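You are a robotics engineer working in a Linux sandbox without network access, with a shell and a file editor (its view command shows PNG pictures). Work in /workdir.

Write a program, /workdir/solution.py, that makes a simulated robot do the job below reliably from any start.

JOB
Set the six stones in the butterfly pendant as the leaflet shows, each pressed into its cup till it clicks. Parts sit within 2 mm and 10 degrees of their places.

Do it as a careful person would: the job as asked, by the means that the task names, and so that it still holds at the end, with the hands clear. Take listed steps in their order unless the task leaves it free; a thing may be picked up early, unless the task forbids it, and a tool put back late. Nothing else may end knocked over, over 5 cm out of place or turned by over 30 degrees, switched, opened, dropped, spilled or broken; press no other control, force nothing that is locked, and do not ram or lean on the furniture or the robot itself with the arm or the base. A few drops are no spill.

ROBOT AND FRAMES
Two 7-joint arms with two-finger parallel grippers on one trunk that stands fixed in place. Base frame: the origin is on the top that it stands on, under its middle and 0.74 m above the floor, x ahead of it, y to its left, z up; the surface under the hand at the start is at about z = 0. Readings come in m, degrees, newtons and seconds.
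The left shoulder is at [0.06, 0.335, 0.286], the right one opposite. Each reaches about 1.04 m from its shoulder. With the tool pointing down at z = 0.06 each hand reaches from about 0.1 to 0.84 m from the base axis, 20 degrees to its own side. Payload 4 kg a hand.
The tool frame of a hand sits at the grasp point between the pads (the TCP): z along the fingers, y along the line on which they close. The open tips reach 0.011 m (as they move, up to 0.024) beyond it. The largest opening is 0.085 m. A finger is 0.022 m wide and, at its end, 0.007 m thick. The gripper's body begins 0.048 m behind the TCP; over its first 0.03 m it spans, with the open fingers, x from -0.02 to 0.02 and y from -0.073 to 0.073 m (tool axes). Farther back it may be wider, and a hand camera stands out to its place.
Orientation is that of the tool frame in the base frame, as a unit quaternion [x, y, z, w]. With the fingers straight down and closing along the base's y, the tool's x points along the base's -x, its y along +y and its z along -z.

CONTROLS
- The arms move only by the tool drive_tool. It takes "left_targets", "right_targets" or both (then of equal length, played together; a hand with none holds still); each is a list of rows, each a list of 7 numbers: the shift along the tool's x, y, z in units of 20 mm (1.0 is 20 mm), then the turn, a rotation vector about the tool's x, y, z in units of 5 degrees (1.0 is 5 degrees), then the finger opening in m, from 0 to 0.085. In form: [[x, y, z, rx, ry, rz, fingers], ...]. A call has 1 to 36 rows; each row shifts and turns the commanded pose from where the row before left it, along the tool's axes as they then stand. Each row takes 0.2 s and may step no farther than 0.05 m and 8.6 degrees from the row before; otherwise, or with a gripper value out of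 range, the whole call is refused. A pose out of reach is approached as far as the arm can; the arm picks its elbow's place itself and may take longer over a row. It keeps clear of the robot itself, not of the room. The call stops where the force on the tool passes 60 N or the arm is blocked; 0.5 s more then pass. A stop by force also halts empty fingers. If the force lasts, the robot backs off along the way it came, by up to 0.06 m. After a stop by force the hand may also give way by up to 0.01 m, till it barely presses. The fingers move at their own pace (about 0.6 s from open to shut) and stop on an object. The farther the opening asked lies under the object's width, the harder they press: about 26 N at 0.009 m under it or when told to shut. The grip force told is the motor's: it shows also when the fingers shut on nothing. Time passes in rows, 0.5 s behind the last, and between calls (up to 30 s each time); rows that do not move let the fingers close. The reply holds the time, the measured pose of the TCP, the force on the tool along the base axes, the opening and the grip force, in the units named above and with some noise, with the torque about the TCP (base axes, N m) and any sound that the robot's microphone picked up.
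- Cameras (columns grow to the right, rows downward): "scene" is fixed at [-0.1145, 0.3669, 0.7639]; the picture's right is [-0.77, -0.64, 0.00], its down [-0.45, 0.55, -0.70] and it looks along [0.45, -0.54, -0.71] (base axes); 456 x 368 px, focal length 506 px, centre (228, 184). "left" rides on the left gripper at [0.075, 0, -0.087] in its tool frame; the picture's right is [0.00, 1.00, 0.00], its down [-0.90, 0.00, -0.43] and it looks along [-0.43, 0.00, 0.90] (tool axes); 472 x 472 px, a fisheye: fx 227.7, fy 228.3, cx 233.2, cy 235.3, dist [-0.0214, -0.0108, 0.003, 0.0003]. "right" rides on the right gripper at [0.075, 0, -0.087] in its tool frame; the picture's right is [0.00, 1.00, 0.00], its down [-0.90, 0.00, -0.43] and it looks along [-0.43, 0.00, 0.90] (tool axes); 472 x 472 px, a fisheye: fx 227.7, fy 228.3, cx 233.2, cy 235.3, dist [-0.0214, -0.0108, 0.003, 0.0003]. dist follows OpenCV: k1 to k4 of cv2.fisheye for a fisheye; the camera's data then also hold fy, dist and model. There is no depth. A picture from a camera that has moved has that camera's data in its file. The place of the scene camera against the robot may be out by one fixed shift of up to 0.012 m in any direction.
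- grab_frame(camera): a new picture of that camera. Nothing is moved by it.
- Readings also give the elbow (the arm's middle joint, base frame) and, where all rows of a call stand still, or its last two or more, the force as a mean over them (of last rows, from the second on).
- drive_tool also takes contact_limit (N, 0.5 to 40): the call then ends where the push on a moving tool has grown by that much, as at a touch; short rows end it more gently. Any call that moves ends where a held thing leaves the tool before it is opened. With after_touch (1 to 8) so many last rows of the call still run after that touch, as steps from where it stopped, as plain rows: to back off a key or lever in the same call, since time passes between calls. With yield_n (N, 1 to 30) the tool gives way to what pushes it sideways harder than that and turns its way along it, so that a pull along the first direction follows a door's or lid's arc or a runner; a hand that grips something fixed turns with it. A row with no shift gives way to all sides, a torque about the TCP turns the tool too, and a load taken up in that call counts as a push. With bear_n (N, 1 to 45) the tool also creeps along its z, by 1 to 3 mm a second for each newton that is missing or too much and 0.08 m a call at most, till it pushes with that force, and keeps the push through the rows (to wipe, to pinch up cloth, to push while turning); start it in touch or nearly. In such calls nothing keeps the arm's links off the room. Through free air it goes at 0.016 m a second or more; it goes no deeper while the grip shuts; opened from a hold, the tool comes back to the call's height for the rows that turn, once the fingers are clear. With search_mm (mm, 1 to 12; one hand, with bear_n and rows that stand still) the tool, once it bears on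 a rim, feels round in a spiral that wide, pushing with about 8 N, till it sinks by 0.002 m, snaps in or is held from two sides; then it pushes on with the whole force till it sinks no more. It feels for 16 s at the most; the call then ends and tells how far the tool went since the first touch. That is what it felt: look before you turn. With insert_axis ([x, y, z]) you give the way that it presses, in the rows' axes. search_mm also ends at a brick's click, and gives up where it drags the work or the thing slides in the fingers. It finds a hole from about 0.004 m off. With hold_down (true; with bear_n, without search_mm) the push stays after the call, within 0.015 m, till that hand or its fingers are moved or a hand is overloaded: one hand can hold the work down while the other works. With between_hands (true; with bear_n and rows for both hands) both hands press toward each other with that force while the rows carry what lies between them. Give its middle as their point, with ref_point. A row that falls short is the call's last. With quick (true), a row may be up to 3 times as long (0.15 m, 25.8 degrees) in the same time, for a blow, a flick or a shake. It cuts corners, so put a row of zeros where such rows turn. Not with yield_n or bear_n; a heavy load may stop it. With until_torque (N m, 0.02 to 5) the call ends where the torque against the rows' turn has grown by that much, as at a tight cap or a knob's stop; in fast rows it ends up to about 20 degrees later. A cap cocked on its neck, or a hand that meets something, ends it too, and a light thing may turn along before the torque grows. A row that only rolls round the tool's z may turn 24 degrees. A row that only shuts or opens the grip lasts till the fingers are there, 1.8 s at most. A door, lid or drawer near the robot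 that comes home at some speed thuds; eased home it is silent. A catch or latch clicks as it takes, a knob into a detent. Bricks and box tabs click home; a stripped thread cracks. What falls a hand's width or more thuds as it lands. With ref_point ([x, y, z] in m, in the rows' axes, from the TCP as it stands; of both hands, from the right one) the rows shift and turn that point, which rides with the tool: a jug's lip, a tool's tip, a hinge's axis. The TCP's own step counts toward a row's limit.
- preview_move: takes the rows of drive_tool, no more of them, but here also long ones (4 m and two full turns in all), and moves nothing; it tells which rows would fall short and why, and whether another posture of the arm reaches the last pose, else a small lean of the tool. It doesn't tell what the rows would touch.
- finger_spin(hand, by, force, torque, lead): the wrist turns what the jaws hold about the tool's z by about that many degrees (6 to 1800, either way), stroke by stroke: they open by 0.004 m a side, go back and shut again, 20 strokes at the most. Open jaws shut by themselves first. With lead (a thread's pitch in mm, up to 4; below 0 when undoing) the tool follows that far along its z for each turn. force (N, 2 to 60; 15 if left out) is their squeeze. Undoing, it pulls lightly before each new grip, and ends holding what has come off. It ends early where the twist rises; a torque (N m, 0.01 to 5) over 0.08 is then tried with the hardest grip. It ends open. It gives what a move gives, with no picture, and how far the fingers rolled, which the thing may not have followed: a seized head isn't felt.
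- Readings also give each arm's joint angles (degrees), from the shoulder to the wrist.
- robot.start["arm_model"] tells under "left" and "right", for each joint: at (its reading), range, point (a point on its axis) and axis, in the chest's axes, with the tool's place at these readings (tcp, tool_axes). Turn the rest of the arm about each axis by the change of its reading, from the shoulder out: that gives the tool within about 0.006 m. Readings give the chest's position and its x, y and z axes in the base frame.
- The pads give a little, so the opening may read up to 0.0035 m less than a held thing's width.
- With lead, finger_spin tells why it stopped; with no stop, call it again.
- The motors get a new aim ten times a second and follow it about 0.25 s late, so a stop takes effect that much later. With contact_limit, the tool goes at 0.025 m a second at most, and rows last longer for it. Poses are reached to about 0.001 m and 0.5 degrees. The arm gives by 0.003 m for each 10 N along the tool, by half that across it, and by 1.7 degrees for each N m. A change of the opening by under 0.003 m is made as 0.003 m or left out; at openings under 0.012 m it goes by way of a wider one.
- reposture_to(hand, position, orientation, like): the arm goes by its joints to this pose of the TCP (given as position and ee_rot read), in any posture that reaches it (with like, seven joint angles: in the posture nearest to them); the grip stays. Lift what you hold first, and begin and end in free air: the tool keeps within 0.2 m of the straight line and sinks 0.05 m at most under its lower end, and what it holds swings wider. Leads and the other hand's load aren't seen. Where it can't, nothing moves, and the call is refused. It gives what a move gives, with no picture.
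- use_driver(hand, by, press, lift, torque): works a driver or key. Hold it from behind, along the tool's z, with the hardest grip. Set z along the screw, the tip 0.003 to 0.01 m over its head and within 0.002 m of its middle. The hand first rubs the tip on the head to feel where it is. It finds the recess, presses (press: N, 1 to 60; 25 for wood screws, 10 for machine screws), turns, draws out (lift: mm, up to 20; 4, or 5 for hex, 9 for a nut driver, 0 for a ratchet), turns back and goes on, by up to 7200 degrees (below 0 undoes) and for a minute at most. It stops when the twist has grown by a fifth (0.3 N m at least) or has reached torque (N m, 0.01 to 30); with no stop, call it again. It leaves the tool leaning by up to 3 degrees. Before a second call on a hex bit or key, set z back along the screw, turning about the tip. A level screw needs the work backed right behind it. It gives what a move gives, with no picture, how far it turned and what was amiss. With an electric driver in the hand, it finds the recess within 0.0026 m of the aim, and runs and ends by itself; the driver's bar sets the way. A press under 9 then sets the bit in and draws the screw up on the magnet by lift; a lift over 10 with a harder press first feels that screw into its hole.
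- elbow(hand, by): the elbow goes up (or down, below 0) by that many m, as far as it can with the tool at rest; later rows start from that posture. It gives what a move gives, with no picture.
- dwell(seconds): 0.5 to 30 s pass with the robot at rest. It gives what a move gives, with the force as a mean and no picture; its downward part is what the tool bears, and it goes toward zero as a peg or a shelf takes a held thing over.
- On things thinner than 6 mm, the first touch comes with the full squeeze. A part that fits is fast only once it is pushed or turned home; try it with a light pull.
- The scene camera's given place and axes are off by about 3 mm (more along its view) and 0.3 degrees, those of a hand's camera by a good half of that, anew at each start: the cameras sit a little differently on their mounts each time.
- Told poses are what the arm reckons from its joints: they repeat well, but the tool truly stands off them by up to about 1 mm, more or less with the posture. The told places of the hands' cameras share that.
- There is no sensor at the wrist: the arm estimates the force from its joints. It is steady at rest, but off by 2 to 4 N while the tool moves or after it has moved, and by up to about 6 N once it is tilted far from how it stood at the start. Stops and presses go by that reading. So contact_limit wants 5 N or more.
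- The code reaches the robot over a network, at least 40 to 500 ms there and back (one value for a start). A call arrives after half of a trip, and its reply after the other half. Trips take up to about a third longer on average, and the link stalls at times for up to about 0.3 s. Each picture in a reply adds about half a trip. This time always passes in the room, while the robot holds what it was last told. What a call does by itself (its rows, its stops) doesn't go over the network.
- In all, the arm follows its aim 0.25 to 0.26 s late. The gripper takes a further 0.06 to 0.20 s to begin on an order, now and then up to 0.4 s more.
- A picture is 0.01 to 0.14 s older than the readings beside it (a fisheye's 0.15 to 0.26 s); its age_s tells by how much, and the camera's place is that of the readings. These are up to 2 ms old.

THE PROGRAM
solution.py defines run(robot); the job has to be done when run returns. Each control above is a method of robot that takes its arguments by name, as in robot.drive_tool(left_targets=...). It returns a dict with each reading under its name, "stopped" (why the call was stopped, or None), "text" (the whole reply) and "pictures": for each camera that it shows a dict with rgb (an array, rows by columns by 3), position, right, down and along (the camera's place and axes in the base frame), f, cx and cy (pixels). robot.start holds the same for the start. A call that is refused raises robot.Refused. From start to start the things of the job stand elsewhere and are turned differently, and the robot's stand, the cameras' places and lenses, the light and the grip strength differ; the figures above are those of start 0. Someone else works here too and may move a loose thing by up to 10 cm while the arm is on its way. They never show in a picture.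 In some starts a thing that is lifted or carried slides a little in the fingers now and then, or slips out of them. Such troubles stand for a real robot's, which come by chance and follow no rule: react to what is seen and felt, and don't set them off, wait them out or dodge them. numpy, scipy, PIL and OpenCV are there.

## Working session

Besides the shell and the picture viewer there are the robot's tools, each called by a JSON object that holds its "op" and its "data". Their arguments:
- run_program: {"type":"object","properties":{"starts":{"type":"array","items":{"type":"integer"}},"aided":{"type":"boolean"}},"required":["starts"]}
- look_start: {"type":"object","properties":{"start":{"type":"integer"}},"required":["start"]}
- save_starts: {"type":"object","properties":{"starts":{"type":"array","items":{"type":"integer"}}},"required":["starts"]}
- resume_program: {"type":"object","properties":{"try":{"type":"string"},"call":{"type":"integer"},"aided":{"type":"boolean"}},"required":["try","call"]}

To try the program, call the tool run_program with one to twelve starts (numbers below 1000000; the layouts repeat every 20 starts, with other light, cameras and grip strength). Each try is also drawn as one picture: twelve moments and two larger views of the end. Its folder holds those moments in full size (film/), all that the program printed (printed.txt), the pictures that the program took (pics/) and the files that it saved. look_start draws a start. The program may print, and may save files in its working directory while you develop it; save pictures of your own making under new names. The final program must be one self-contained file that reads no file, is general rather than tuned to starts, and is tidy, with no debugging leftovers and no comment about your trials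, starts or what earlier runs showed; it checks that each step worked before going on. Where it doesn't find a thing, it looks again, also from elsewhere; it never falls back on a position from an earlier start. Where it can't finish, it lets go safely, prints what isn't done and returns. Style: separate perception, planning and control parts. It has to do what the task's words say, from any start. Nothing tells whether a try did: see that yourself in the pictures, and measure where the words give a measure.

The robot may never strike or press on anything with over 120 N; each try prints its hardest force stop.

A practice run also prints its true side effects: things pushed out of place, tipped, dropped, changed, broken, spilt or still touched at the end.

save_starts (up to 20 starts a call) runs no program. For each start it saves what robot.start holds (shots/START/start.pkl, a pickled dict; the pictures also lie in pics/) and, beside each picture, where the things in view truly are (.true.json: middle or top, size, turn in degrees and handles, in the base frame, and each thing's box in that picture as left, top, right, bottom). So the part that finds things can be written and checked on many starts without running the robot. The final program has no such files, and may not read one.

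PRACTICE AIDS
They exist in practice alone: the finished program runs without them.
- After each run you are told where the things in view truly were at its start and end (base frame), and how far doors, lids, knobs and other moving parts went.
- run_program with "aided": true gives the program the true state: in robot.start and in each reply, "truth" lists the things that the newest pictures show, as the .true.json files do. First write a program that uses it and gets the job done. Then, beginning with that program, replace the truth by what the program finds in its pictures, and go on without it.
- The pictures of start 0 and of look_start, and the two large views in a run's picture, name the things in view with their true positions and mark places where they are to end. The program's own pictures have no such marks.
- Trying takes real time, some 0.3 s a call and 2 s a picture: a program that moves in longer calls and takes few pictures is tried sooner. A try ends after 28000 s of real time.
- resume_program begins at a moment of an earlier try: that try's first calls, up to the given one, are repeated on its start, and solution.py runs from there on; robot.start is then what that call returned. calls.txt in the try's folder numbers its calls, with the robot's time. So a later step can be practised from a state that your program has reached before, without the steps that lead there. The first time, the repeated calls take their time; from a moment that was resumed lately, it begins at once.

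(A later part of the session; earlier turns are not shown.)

```bash
cd /workdir && ls . src runs runs/007_start6 | head -120 && cat src/a_model.py
```

```text
.:
ba.py
ba2.py
base.py
cal_left.pkl
cal_right.pkl
ex.py
geo.py
mont.py
pics
runs
shots
snaps.py
solution.py
src
start0
v

runs:
002_start4
003_start4
004_start3
005_start3
006_start3
007_start6

runs/007_start6:
calls.txt
film
film.png
pics
printed.txt
snap_001_survey_right.pkl
snap_002_survey_right.pkl
snap_003_cal_right.pkl
snap_004_cal_right.pkl
snap_005_cal_right.pkl
snap_006_purple0_right.pkl
snap_007_purple0_right.pkl
snap_008_purple0_right.pkl
snap_009_teal3_right.pkl
snap_010_teal3_right.pkl
snap_011_survey_left.pkl
snap_012_survey_left.pkl
snap_013_cal_left.pkl
snap_014_cal_left.pkl
snap_015_cal_left.pkl
snap_016_pearl1_left.pkl
snap_017_pearl1_left.pkl
snap_018_pearl1_left.pkl
snap_019_teal2_left.pkl
snap_020_teal2_left.pkl
snap_021_teal2_left.pkl
snap_022_pink4_left.pkl
snap_023_pink4_left.pkl
snap_024_pink4_left.pkl
snap_025_pink5_left.pkl
snap_026_pink5_left.pkl
snap_027_pink5_left.pkl
solution.py

src:
a_model.py
c_plan0.py
d_ctrl.py
dev.py
"""Set the six stones in the butterfly pendant, in the leaflet's order, each pressed till it clicks.

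Parts: models (what the things and the hand look like), perception (pictures to poses),
planning (poses to moves), control (moves on the robot) and the job that joins them.
Lengths are in metres and angles in degrees, in the base frame unless said otherwise.
"""
from dataclasses import dataclass, field, replace
from itertools import product

import cv2
import numpy as np
from scipy import ndimage, optimize
from scipy.spatial.transform import Rotation

# ======================================================================================
# Models
# ======================================================================================

UP = np.array([0.0, 0.0, 1.0])

BOARD_HALF, BOARD_TOP = np.array([0.100, 0.220]), 0.011
BLOCK_HALF, BLOCK_TOP = np.array([0.0465, 0.0578]), 0.027
BLOCK_AHEAD = 0.005                  # of the board's middle, towards the butterfly's head
RIM_TOP = 0.033                      # of the cups
CUP_FLOOR = 0.030
CLICK_TRAVEL = 0.001                 # a stone rests this much over the floor till it clicks
LEAFLET_WIDTH, LEAFLET_DEPTH, LEAFLET_HEIGHT, LEAFLET_RUN = 0.42, 0.20, 0.265, 0.125

STONE_HEIGHT, FOOT_HEIGHT = 0.011, 0.0045
RADII = {"purple": (0.014, 0.006), "pearl": (0.006, 0.006), "pink": (0.009, 0.009), "teal": (0.012, 0.012)}
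# The leaflet's steps in their order: the stone and its cup (towards the head, to the left).
CUPS = [("purple", (-0.0102, 0.0)), ("pearl", (0.0159, 0.0)),
        ("pink", (-0.0221, 0.0218)), ("pink", (-0.0221, -0.0218)),
        ("teal", (0.0092, 0.0271)), ("teal", (0.0092, -0.0271))]

SIDE = {"left": 1, "right": -1}
UPPER_ARM, FOREARM, WRIST_TO_TCP = 0.4208, 0.3144, 0.3095
CAMERA_MOUNT = np.array([0.075, 0.0, -0.087])
WIDE_OPEN = 0.085
PAD_HALF_WIDTH = 0.011


def unit(v):
    return v / np.maximum(np.linalg.norm(v, axis=-1, keepdims=True), 1e-12)


def wrapped(angle, period=360.0):
    return (angle + period / 2) % period - period / 2


def heading(v):
    return np.degrees(np.arctan2(v[..., 1], v[..., 0]))


def about_z(yaw):
    return Rotation.from_euler("z", yaw, degrees=True).as_matrix()


def tool_axes(yaw, pitch):
    """Axes (as columns) of a tool that points down and closes along a level line.

    At yaw 0 the camera is on the robot's side; a positive pitch lifts the camera."""
    yaw, pitch = np.broadcast_arrays(np.radians(yaw), np.radians(pitch))
    cy, sy, cp, sp = np.cos(yaw), np.sin(yaw), np.cos(pitch), np.sin(pitch)
    return np.stack([np.stack([-cy * cp, -sy, -cy * sp], -1),
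                     np.stack([-sy * cp, cy, -sy * sp], -1),
                     np.stack([sp, 0 * sp, -cp], -1)], -2)


def pose_axes(pose):
    """Tool poses are arrays [x, y, z, yaw, pitch], single or stacked."""
    return tool_axes(pose[..., 3], pose[..., 4])


def shifted(pose, shift):
    return pose + np.append(shift, [0.0, 0.0])


def tip_reach(opening):
    """How far the finger tips stand beyond the TCP; they swing back as they open."""
    link = 0.05715
    return 0.024 - link + np.sqrt(link ** 2 - (opening / 2 - 0.005) ** 2)


@dataclass
class Place:
    """A level frame on the bench."""
    origin: np.ndarray
    yaw: float

    def to_base(self, local):
        return np.asarray(local) @ about_z(self.yaw).T + self.origin

    def to_local(self, points):
        return (np.asarray(points) - self.origin) @ about_z(self.yaw)


@dataclass
class Stone:
    """Its axes (columns): the long axis, the short axis, and the way from foot to dome."""
    kind: str
    centre: np.ndarray
    axes: np.ndarray = field(default_factory=lambda: np.eye(3))

    @property
    def tilt(self):
        return np.degrees(np.arccos(np.clip(self.axes[2, 2], -1, 1)))

    @property
    def radii(self):
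        return np.array(RADII[self.kind])

    def distance(self, points):
        local = (points - self.centre) @ self.axes
        scaled = np.linalg.norm(local[..., :2] / self.radii, axis=-1)
        slope = np.linalg.norm(local[..., :2] / self.radii ** 2, axis=-1) + 1e-9
        return corner_distance(np.stack([(scaled - 1) * (scaled + 1e-6) / slope,
                                         np.abs(local[..., 2]) - STONE_HEIGHT / 2], -1))


def corner_distance(beyond):
    """Signed distance to a box, from how far a point lies beyond each pair of its faces."""
    return np.linalg.norm(np.maximum(beyond, 0), axis=-1) + np.minimum(beyond.max(-1), 0)


@dataclass
class Bench:
    """What is known of the things on the bench."""
    block: Place
    pendant: Place
    leaflet: Place                   # middle of its front foot, x pointing behind it
    loose: list = field(default_factory=list)
    seated: list = field(default_factory=list)

    @property
    def board(self):
        return Place(self.block.to_base([-BLOCK_AHEAD, 0, 0]), self.block.yaw)

    def stone_in_cup(self, step):
        kind, cup = CUPS[step]
        return Stone(kind, self.pendant.to_base([*cup, CUP_FLOOR + STONE_HEIGHT / 2]), about_z(self.pendant.yaw))

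    def slabs(self):
        return ((self.board, BOARD_HALF, BOARD_TOP), (self.block, BLOCK_HALF, BLOCK_TOP),
                (self.block, BLOCK_HALF - 0.011, RIM_TOP))

    def floor(self, points):
        """Height of the level surface under these points."""
        height = np.zeros(np.shape(points)[:-1])
        for place, half, top in self.slabs():
            height = np.where((np.abs(place.to_local(points)[..., :2]) < half).all(-1), top, height)
        return height

    def ground_distance(self, points):
        distance = points[..., 2]
        for place, half, top in self.slabs():
            local = place.to_local(points)
            beyond = np.concatenate([np.abs(local[..., :2]) - half, local[..., 2:] - top], -1)
            distance = np.minimum(distance, corner_distance(beyond))
        return distance

    def upright_distance(self, points):
        """Distance to the leaflet and to the robot's own trunk and arm posts."""
        x, y, z = np.moveaxis(self.leaflet.to_local(points), -1, 0)
        face = (z * LEAFLET_RUN - x * LEAFLET_HEIGHT) / np.hypot(LEAFLET_RUN, LEAFLET_HEIGHT)
        profile = np.maximum(np.maximum(face, x - LEAFLET_DEPTH), z - LEAFLET_HEIGHT)
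        distance = corner_distance(np.stack([profile, np.abs(y) - LEAFLET_WIDTH / 2], -1))
        for px, py, radius, top in ((0, 0, 0.025, 1.0), (0, 0, 0.055, 0.13), (0.05, 0, 0.035, 0.13),
                                    (0.06, 0.33, 0.055, 0.35), (0.06, -0.33, 0.055, 0.35)):
            beyond = np.stack([np.hypot(points[..., 0] - px, points[..., 1] - py) - radius, points[..., 2] - top], -1)
            distance = np.minimum(distance, corner_distance(beyond))
        return distance

    def distance(self, points, but=None):
        """Distance to everything but one stone; tall things count as a little nearer."""
        distance = np.minimum(self.ground_distance(points), self.upright_distance(points) - 0.004)
        for stone in self.loose + self.seated:
            if stone is not but:
                near = np.linalg.norm(points - stone.centre, axis=-1) < 0.08
                distance[near] = np.minimum(distance[near], stone.distance(points[near]))
        return distance


def hand_spheres(opening):
    """The hand as spheres in the tool frame: their centres and radii."""
    tip, inner = tip_reach(opening), opening / 2
    rows = []
    for side in (-1, 1):
        for x in np.linspace(-PAD_HALF_WIDTH, PAD_HALF_WIDTH, 7):
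            rows += [(x, side * y, tip, 0) for y in (inner, inner + 0.007)]
            rows.append((x, side * (inner + 0.014), tip - 0.007, 0))
        for x, back in product((-PAD_HALF_WIDTH, PAD_HALF_WIDTH), (0.004, 0.008, 0.014, 0.022, 0.032)):
            rows += [(x, side * y, tip - back, 0) for y in (inner, inner + 0.007)]
        rows += [(0, side * (inner + 0.012), tip - 0.042, 0.019), (0, side * 0.035, -0.042, 0.021),
                 (0, side * 0.055, -0.055, 0.021), (0, side * 0.025, -0.068, 0.022),
                 (0, side * 0.045, -0.075, 0.022), (0.062, side * 0.03, -0.155, 0.03)]
    rows += [(0, 0, -0.105, 0.034), (0, 0, -0.13, 0.04), (0.08, 0, -0.099, 0.028), (0.05, 0, -0.1, 0.02)]
    rows += [(0, 0, z, 0.05) for z in (-0.17, -0.22, -0.27, -0.31)]
    rows = np.array(rows)
    return rows[:, :3], rows[:, 3]
```

```bash
cd /workdir && cat src/c_plan0.py src/d_ctrl.py src/dev.py ex.py
```

```text
# ======================================================================================
# Planning
# ======================================================================================

def shoulder(hand):
    return np.array([0.06, 0.335 * SIDE[hand], 0.286])


def raised_elbow(hand, wrist):
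    """Where the elbow is when it stands as high as it can."""
    span = wrist - shoulder(hand)
    length = np.clip(np.linalg.norm(span, axis=-1, keepdims=True), 0.15, UPPER_ARM + FOREARM - 1e-4)
    along = unit(span)
    foot = (UPPER_ARM ** 2 - FOREARM ** 2 + length ** 2) / (2 * length)
    out = np.sqrt(np.maximum(UPPER_ARM ** 2 - foot ** 2, 0))
    return shoulder(hand) + along * foot + unit(UP - along * along[..., 2:]) * out


def wrist_of(pose):
    return pose[..., :3] - WRIST_TO_TCP * pose_axes(pose)[..., 2]


def roll_from_stop(hand, pose):
    """The wrist's roll, 0 to 360: its two stops meet where the camera faces the shoulder."""
    return SIDE[hand] * (pose[..., 3] - heading(wrist_of(pose) - shoulder(hand))) % 360


def strain(hand, pose):
    """0 for an easy posture, more near the arm's limits, infinite out of reach."""
    wrist = wrist_of(pose)
    span = np.linalg.norm(wrist - shoulder(hand), axis=-1)
    elbow = raised_elbow(hand, wrist)
    bend = np.degrees(np.arccos(np.clip((unit(wrist - elbow) * pose_axes(pose)[..., 2]).sum(-1), -1, 1)))
    mast = np.min([np.linalg.norm((elbow + (wrist - elbow) * share)[..., :2], axis=-1)
                   for share in (0, 0.25, 0.5, 0.75, 1)], axis=0)
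    stop = np.abs(wrapped(roll_from_stop(hand, pose)))
    cost = (np.clip((0.29 - span) / 0.03, 0, None) + np.clip((bend - 95) / 12, 0, None)
            + np.clip((25 - stop) / 15, 0, None) + np.clip((0.13 - mast) / 0.03, 0, None))
    return np.where((span > 0.256) & (span < 0.70) & (bend < 109) & (mast > 0.09), cost, np.inf)


def clearance(bench, pose, opening, but=None):
    """Least gap between the hand and the things; its bulky parts count as 3 mm larger."""
    centres, radii = hand_spheres(opening)
    points = pose[..., None, :3] + centres @ np.swapaxes(pose_axes(pose), -1, -2)
    return (bench.distance(points, but) - np.where(radii > 0, radii + 0.003, 0)).min(-1)


def plan_views(bench, hand, point, yaw_now, count):
    """Poses that show a point from close by, each from another side."""
    yaw, pitch, ahead, aside, height = np.array(list(product(
        np.arange(0, 360, 15), (-25, 0, 20), (0.0, 0.03, 0.06), (-0.06, 0, 0.06), (0.09, 0.125, 0.16)))).T
    forward = np.stack([np.cos(np.radians(yaw)), np.sin(np.radians(yaw)), 0 * yaw], -1)
    eye = point - forward * ahead[:, None] - np.cross(UP, forward) * aside[:, None] + UP * height[:, None]
    axes = tool_axes(yaw, pitch)
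    poses = np.column_stack([eye - axes @ CAMERA_MOUNT, yaw, pitch])
    sight = np.einsum("nij,ni->nj", axes, unit(point - eye))
    forward_angle = np.degrees(np.arctan2(-sight[:, 0], sight[:, 2]))
    in_view = (sight @ [-0.43, 0, 0.9] > 0.66) & (forward_angle < np.where(aside == 0, 42, 22))
    cost = strain(hand, poses) + np.linalg.norm(point - eye, axis=1) / 0.05
    keep = in_view & np.isfinite(cost)
    poses, eye, cost = poses[keep], eye[keep], cost[keep]
    keep = clearance(bench, poses, WIDE_OPEN) > 0.012
    poses, sights, cost = poses[keep], unit(eye[keep] - point), cost[keep]
    chosen, apart = [], np.full(len(poses), 50.0)
    while len(chosen) < count and len(poses):
        best = np.argmin(cost + np.abs(wrapped(poses[:, 3] - yaw_now)) / 150 - apart / 12)
        chosen.append(poses[best])
        apart = np.minimum(apart, np.degrees(np.arccos(np.clip(sights @ sights[best], -1, 1))))
        yaw_now = poses[best, 3]
    return chosen


def between(start, goal):
    """Evenly spaced poses from start (left out) to goal, each within one row of the last."""
    change = goal - start
    count = max(np.linalg.norm(change[:3]) / 0.03, np.hypot(change[3], change[4]) / 8, 1)
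    return np.linspace(start, goal, int(np.ceil(count)) + 1)[1:]


def unwound(hand, pose):
    """The same pose with the yaw that lies between the wrist's two stops."""
    pose = pose.copy()
    pose[3] = heading(wrist_of(pose) - shoulder(hand)) + SIDE[hand] * roll_from_stop(hand, pose)
    return pose


def plan_route(bench, hand, start, goal, opening):
    """Corner poses of a way that clears the things and stays in reach, or None."""
    goal = unwound(hand, goal)
    hub = shoulder(hand) + [0.24, -0.26 * SIDE[hand], 0]
    for detour, lift in product((False, True), (0.0, 0.02, 0.04, 0.07, 0.11, 0.16)):
        level = min(start[2], goal[2]) + lift
        corners = [start, shifted(start, UP * max(level - start[2], 0))]
        if detour:
            height = max(level, min(max(start[2], goal[2]), 0.2))
            corners += [np.array([*hub[:2], height, yaw, 0]) for yaw in (start[3], goal[3])]
        corners += [shifted(goal, UP * max(level - goal[2], 0)), goal]
        inner = np.concatenate([between(a, b) for a, b in zip(corners[1:-2], corners[2:-1])])
        least = min(0.012, *(clearance(bench, pose, opening) - 0.001 for pose in (corners[1], corners[-2])))
        span = np.linalg.norm(wrist_of(inner) - shoulder(hand), axis=-1)
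        if least > 0.007 and clearance(bench, inner, opening).min() >= least and span.min() > 0.25:
            return [b for a, b in zip(corners, corners[1:]) if np.abs(b - a).max() > 1e-6] or [goal]
    return None


# ======================================================================================
# Control
# ======================================================================================

class Setback(Exception):
    """A step did not go as planned; the job looks again and goes on."""


class Hand:
    """One arm with its gripper and camera. It keeps track of the pose that it was told to take."""

    def __init__(self, robot, name):
        self.robot, self.name = robot, name
        self.reading = robot.start
        self.opening = min(self.read("width"), WIDE_OPEN)
        self.clicks = 0
        self.mount_error = np.zeros(6)
        self.aim = np.array([0, 0, 0, 0, 0.0])
        self.aim[3] = (heading(self.position - shoulder(name))
                       + SIDE[name] * (180 - self.read("joint angles")[6]))
        self.resume_from_here()

    def read(self, what):
        return self.reading[f"{self.name}_{what}"]

    @property
    def position(self):
        return np.array(self.read("position"))

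    @property
    def axes(self):
        return Rotation.from_quat(self.read("ee_rot")).as_matrix()

    def resume_from_here(self):
        axes = self.axes
        yaw = self.aim[3] + wrapped(heading(axes[:, 1]) - 90 - self.aim[3])
        self.aim = np.array([*self.position, yaw, np.degrees(np.arctan2(axes[2, 0], -axes[2, 2]))])
        self.aim_axes = axes

    def rows(self, poses):
        position, axes, rows = self.aim[:3], self.aim_axes, []
        for pose in poses:
            turn = Rotation.from_matrix(axes.T @ pose_axes(pose)).as_rotvec(degrees=True)
            rows.append([float(v) for v in (*(axes.T @ (pose[:3] - position) / 0.02), *(turn / 5), self.opening)])
            position, axes = pose[:3], pose_axes(pose)
        return rows

    def note(self, reply):
        self.reading = reply
        heard = [line for line in reply["text"].splitlines() if line.startswith("heard")]
        self.clicks += any("snap" in line or "click" in line for line in heard)
        trace(self, reply)

    def play(self, poses, **options):
        """Drive through these poses; returns why the move was stopped, or None."""
        for first in range(0, len(poses), 36):
            part = poses[first:first + 36]
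            self.note(self.robot.drive_tool(**{f"{self.name}_targets": self.rows(part)}, **options))
            self.aim, self.aim_axes = part[-1].copy(), pose_axes(part[-1])
            if self.reading["stopped"]:
                self.resume_from_here()
                return self.reading["stopped"]
        return None

    def path(self, corners):
        return np.concatenate([between(a, b) for a, b in zip([self.aim, *corners], corners)])

    def can_reach(self, corners):
        poses = self.path(corners)
        picked = poses[np.unique(np.linspace(0, len(poses) - 1, 30).round().astype(int))]
        return "short" not in self.robot.preview_move(**{f"{self.name}_targets": self.rows(picked)})["text"]

    def move(self, *corners):
        """Go through free air and check the arrival."""
        stopped = self.play(self.path(corners))
        if stopped:
            raise Setback(f"the {self.name} hand {stopped}")
        miss = np.linalg.norm(self.position - self.aim[:3])
        twist = Rotation.from_matrix(self.axes.T @ self.aim_axes).magnitude()
        if miss > 0.0015 or twist > np.radians(0.7):
            self.resume_from_here()
        if miss > 0.006 or twist > np.radians(3):
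            raise Setback(f"the {self.name} hand fell short of its goal")

    def raise_elbow(self):
        sag = raised_elbow(self.name, wrist_of(self.aim))[2] - self.read("elbow")[2]
        if sag > 0.04:
            self.note(self.robot.elbow(hand=self.name, by=float(min(sag, 0.3))))

    def travel(self, bench, goal):
        """Go to a pose clear of all things, elbow high."""
        corners = plan_route(bench, self.name, self.aim, goal, self.opening)
        if corners is None:
            raise Setback(f"no free way for the {self.name} hand")
        poses = self.path(corners)
        stages = np.array_split(poses, 1 + int(np.ptp(np.append(poses[:, 4], self.aim[4])) // 30))
        for stage in stages:
            self.move(*stage)
            self.raise_elbow()

    def set_opening(self, opening):
        self.opening = float(np.clip(opening, 0, WIDE_OPEN))
        self.play(self.aim[None])

    def rest(self):
        self.note(self.robot.dwell(seconds=0.5))


import pickle
VERBOSE = True
def trace(hand, reply):
    ex=[l for l in reply['text'].split('\n') if not l.startswith(('t:','left_','right_','chest')) and 'joints allow' not in l]
    if VERBOSE: print(f"  t{reply['t']:.0f} {hand.name[0]} p{np.round(hand.position*1000,1).tolist()} w{hand.read('width')*1000:.1f} g{hand.read('finger_force'):.0f} F{hand.read('force')} j{np.round(hand.read('joint angles')).astype(int).tolist()} ez{hand.read('elbow')[2]:.2f}",*ex)
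def bench_from_truth(T):
    b=[t for t in T if 'board' in t['name']][0]; l=[t for t in T if 'leaflet' in t['name']][0]
    blk=Place(np.array([b['centre'][0]+0.005,b['centre'][1],0]),0.)
    ly=l['yaw']+90
    B=Bench(blk,blk,Place(np.array([*l['centre'][:2],0])-about_z(ly)@[0.0965,0,0],ly))
    for t in T:
        if 'stone' in t['name']:
            B.loose.append(Stone({'cream':'pearl'}.get(t['name'].split()[0],t['name'].split()[0]),np.array(t['centre']),about_z(t['yaw']+90)))
    return B
N=[0]
def snap(robot,h,name):
    h.rest(); r=robot.grab_frame(camera=h.name); N[0]+=1
    r['last']={k:v for k,v in h.reading.items() if k!='pictures'}
    pickle.dump(r,open(f'snap_{N[0]:03d}_{name}_{h.name}.pkl','wb')); return r
def run(robot):
    H={n:Hand(robot,n) for n in SIDE}
    B=bench_from_truth(robot.start['truth'])
    c=B.block.origin
    def park(n):
        H[n].travel(B,np.array([0.36,c[1]+0.40*SIDE[n],0.24,60.*SIDE[n],0]))
    park('left')
    done=[]
    for n in('right','left'):
        h=H[n]
        for dy in(-.13,.13):
            try:
                h.travel(B,np.array([c[0]+0.03,c[1]+dy,0.22,0,0])); r=snap(robot,h,'survey')
            except Setback as e: print('SETBACK',e)
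        if n=='right': B=bench_from_truth(r['truth']+[t for t in robot.start['truth'] if not any(np.allclose(t['centre'],u['centre'],atol=.003) for u in r['truth'])])
        for yaw in(30,-45,-120):
            yaw*=-SIDE[n]
            h.travel(B,np.array([*(c+about_z(yaw)@[0.045,0,0.085]),yaw,0])); snap(robot,h,'cal')
        for i,s in enumerate(B.loose):
            if (s.centre[1]>0)!=(n=='right'): continue
            V=plan_views(B,n,s.centre,h.aim[3],3); print(s.kind,s.centre,[v.round(3).tolist() for v in V])
            for v in V:
                try: h.travel(B,v); snap(robot,h,f'{s.kind}{i}')
                except Setback as e: print('SETBACK',e)
        park(n)
```

```bash
cd /workdir && cat geo.py ba.py ba2.py snaps.py mont.py
```

```text
import numpy as np,cv2,pickle
from snaps import load
from mont import mont
np.set_printoptions(precision=4,suppress=True,linewidth=200)
def axes(p):
    M=np.array([p['right'],p['down'],p['along']]);u,_,v=np.linalg.svd(M);return u@v
def proj(p,X):
    c=(np.asarray(X)-p['position'])@axes(p).T
    if 'dist' not in p: return np.stack([p['cx']+p['f']*c[...,0]/c[...,2],p['cy']+p['f']*c[...,1]/c[...,2]],-1)
    r=np.hypot(c[...,0],c[...,1])+1e-12;th=np.arctan2(r,c[...,2]);k=p['dist']
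    td=th*(1+k[0]*th**2+k[1]*th**4+k[2]*th**6+k[3]*th**8)
    return np.stack([p['cx']+p['f']*td*c[...,0]/r,p['cy']+p['fy']*td*c[...,1]/r],-1)
def ortho(p,c,half,res):
    n=int(half/res);g=np.arange(-n,n+1)*res
    X=np.stack(np.broadcast_arrays(c[0]-g[:,None],c[1]-g[None,:],c[2]),-1)
    uv=proj(p,X).astype(np.float32)
    return cv2.remap(p['rgb'],uv[...,0],uv[...,1],cv2.INTER_CUBIC)
from geo import *
from scipy.spatial.transform import Rotation as Rot
from scipy.optimize import least_squares
from scipy.ndimage import map_coordinates,gaussian_filter1d
import glob,sys
def rays(p,uv):
    x=(uv[...,0]-p['cx'])/p['f'];y=(uv[...,1]-p['cy'])/p['fy'];td=np.hypot(x,y)+1e-12;th=td.copy();k=p['dist']
    for _ in range(8): th=td/(1+k[0]*th**2+k[1]*th**4+k[2]*th**6+k[3]*th**8)
    return np.stack([np.sin(th)*x/td,np.sin(th)*y/td,np.cos(th)],-1)
def samp(im,uv): return map_coordinates(im,[uv[...,1],uv[...,0]],order=1,mode='nearest')
def edges(p,B,hx,hy,rng=0.005):
    rgb=p['rgb'].astype(float); s=rgb[...,0]-rgb[...,2]
    out=[]
    for k,(n,h,l) in enumerate((((1,0),hx,hy),((-1,0),hx,hy),((0,1),hy,hx),((0,-1),hy,hx))):
        n=np.array([*n,0.]);t=np.array([-n[1],n[0],0])
        if (p['position']-B)@n>h-0.003: continue
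        d=np.arange(-rng,rng,0.0001)
        for u in np.linspace(-l+.005,l-.005,30):
            X=B+n*h+t*u+d[:,None]*n
            uv=proj(p,X)
            if uv[:,1].max()>262 and np.abs(uv[:,0]-233).min()>60: continue
            v=samp(s,uv); g=-gaussian_filter1d(v,4,order=1)
            i=g.argmax()
            if i<15 or i>len(d)-16: continue
            a,b=v[max(0,i-20):i-12].mean(),v[i+12:i+20].mean()
            if a<3 or b>-10: continue
            w=np.clip(g[i-12:i+13],0,None); j=(w*np.arange(i-12,i+13)).sum()/w.sum()
            out.append((k,*proj(p,B+n*h+t*u+(d[0]+j*0.0001)*n)))
    return np.array(out)
if __name__=='__main__':
  B=np.array([0.28,-0.015,0.027])
  for h in('right','left'):
    V=[]
    for f in sorted(glob.glob(f'runs/005_start3/snap*{h}.pkl')):
        d=pickle.load(open(f,'rb'));p=load(f)
        R=Rot.from_quat(d['last'][h+'_ee_rot']).as_matrix();t=np.array(d['last'][h+'_position'])
        e=edges(p,B,0.045,0.055)
        V.append((p,R,t,e[:,0].astype(int),rays(p,e[:,1:])))
    N=np.array([[1,0],[-1,0],[0,1],[0,-1.]])
    A0=axes(V[0][0])@V[0][1]
    for mode in('cam','tool'):
        def res(x,per=False):
            o=[]
            for i,(p,R,t,k,r) in enumerate(V):
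                dR=Rot.from_rotvec(x[3:6]/1000).as_matrix()
                if mode=='cam': c=p['position']+R@x[:3]/1000; D=r@dR.T@axes(p)
                else: c=t+R@(np.array([.075,0,-.087])+x[:3]/1000); D=r@dR.T@(axes(p) if 1 else A0@R.T)
                c=c+x[12+3*i:15+3*i]/1000
                X=c+D*((B[2]+x[8]/1000-c[2])/D[:,2])[:,None]
                q=(X[:,:2]-B[:2])*1000-x[6:8]; a=x[9]/1000
                q=q@np.array([[np.cos(a),-np.sin(a)],[np.sin(a),np.cos(a)]])
                o.append(((q*N[k]).sum(1)-np.where(k<2,x[10],x[11]))/0.15)
            if per: return o
            return np.concatenate(o+[x[12:]/0.1,x[:3]/2,x[3:6]/3])
        x0=np.zeros(12+3*len(V));x0[10:12]=45,55
        s=least_squares(res,x0,loss='soft_l1');x=s.x
        print(h,mode,'cost',round(s.cost),'dcam',x[:6].round(2),'blk',x[6:12].round(2),'rms',np.round([0.15*np.median(np.abs(o)) for o in res(x,True)],2))
        print(x[12:].reshape(-1,3).T.round(2))
from ba import *
def adjust(run,h,B,pat=None,fixdims=None):
    V=[]
    for f in sorted(glob.glob(f'runs/{run}/snap*{pat or h}.pkl')):
        d=pickle.load(open(f,'rb'));p=load(f)
        R=Rot.from_quat(d['last'][h+'_ee_rot']).as_matrix();t=np.array(d['last'][h+'_position'])
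        V.append([p,R,t,dict(p)])
    N=np.array([[1,0],[-1,0],[0,1],[0,-1.]])
    x=np.zeros(12+3*len(V));x[10:12]=47,58
    for it in range(3):
        E=[edges(v[3],B+x[6:9]/1000,x[10]/1000,x[11]/1000) for v in V]
        E=[(e[:,0].astype(int),rays(v[0],e[:,1:])) for e,v in zip(E,V)]
        def cam(x,i):
            p,R,t,_=V[i];dR=Rot.from_rotvec(x[3:6]/1000).as_matrix()
            return t+R@(np.array([.075,0,-.087])+x[:3]/1000)+x[12+3*i:15+3*i]/1000,dR.T@axes(p)
        def res(x,per=False):
            o=[]
            for i,(k,r) in enumerate(E):
                c,M=cam(x,i);D=r@M
                X=c+D*((B[2]+x[8]/1000-c[2])/D[:,2])[:,None]
                q=(X[:,:2]-B[:2])*1000-x[6:8]; a=x[9]/1000
                q=q@np.array([[np.cos(a),-np.sin(a)],[np.sin(a),np.cos(a)]])
                o.append(((q*N[k]).sum(1)-np.where(k<2,x[10],x[11]))/0.15)
            if per: return o
            return np.concatenate(o+[x[12:]/0.1,x[:3]/2,x[3:6]/3,x[8:9]/0.2])
        s=least_squares(res,x,loss='soft_l1');x=s.x
        for i,v in enumerate(V):
            c,M=cam(x,i); v[3]=dict(v[0],position=c,right=M[0],down=M[1],along=M[2])
    print(h,'cost',round(s.cost),'dcam',x[:6].round(2),'blk',x[6:12].round(2),'rms',np.round([0.15*np.median(np.abs(o)) for o in res(x,True)],2),[len(e[0]) for e in E])
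    return [v[3] for v in V],B+x[6:9]/1000
if __name__=='__main__':
    ims=[]
    for h in('right','left'):
        P,Bc=adjust('005_start3',h,np.array([0.285,-0.015,0.027]))
        pickle.dump((P,Bc),open(f'cal_{h}.pkl','wb'))
        for z in(0.0,0.006):
            O=[ortho(p,Bc+[0,0,z],0.065,0.00015).astype(np.float32) for p in P[1:]]
            ims.append(np.mean(O,0)[...,::-1].astype(np.uint8).copy())
    for o in ims:
        for i in range(-6,7):
            for j in range(-6,7):
                cv2.circle(o,(int(433+i*66.667),int(433+j*66.667)),1+(i==0 and j==0)*2,(0,255,0),-1)
    mont(ims,2,'v/a.png')
import sys,pickle,glob,cv2,numpy as np
from mont import mont
def load(f):
    d=pickle.load(open(f,'rb'))
    return list(d['pictures'].values())[0] if 'pictures' in d else d
if __name__=='__main__':
    out,cols,scale,crop=sys.argv[1],int(sys.argv[2]),float(sys.argv[3]),eval(sys.argv[4])
    ims=[]
    for f in sys.argv[5:]:
        im=load(f)['rgb'][...,::-1].copy()
        if crop: im=im[crop[1]:crop[3],crop[0]:crop[2]].copy()
        im=cv2.resize(im,None,fx=scale,fy=scale,interpolation=cv2.INTER_CUBIC)
        cv2.putText(im,f.split('/')[-1][5:-4],(3,14),0,0.5,(0,255,255),1)
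        ims.append(im)
    mont(ims,cols,out)
import sys,cv2,numpy as np
def mont(ims,cols,out,scale=1):
    ims=[cv2.imread(i) if isinstance(i,str) else i for i in ims]
    ims=[cv2.resize(i,None,fx=scale,fy=scale,interpolation=cv2.INTER_CUBIC) for i in ims]
    h=max(i.shape[0] for i in ims);w=max(i.shape[1] for i in ims)
    rows=(len(ims)+cols-1)//cols
    o=np.zeros((rows*h,cols*w,3),np.uint8)
    for k,i in enumerate(ims):
        if i.ndim==2:i=cv2.cvtColor(i,cv2.COLOR_GRAY2BGR)
        o[k//cols*h:k//cols*h+i.shape[0],k%cols*w:k%cols*w+i.shape[1]]=i
    cv2.imwrite(out,o)
if __name__=='__main__':
    mont(sys.argv[4:],int(sys.argv[2]),sys.argv[1],float(sys.argv[3]))
```

```bash
cd /workdir && python3 snaps.py v/a.png 3 1 None runs/007_start6/snap_00[1-5]*.pkl runs/007_start6/snap_011*.pkl && python3 snaps.py v/b.png 5 0.8 None runs/007_start6/snap_00[6-9]*.pkl runs/007_start6/snap_010*.pkl runs/007_start6/snap_01[6-9]*.pkl runs/007_start6/snap_02*.pkl
```

```text
(no output)
```

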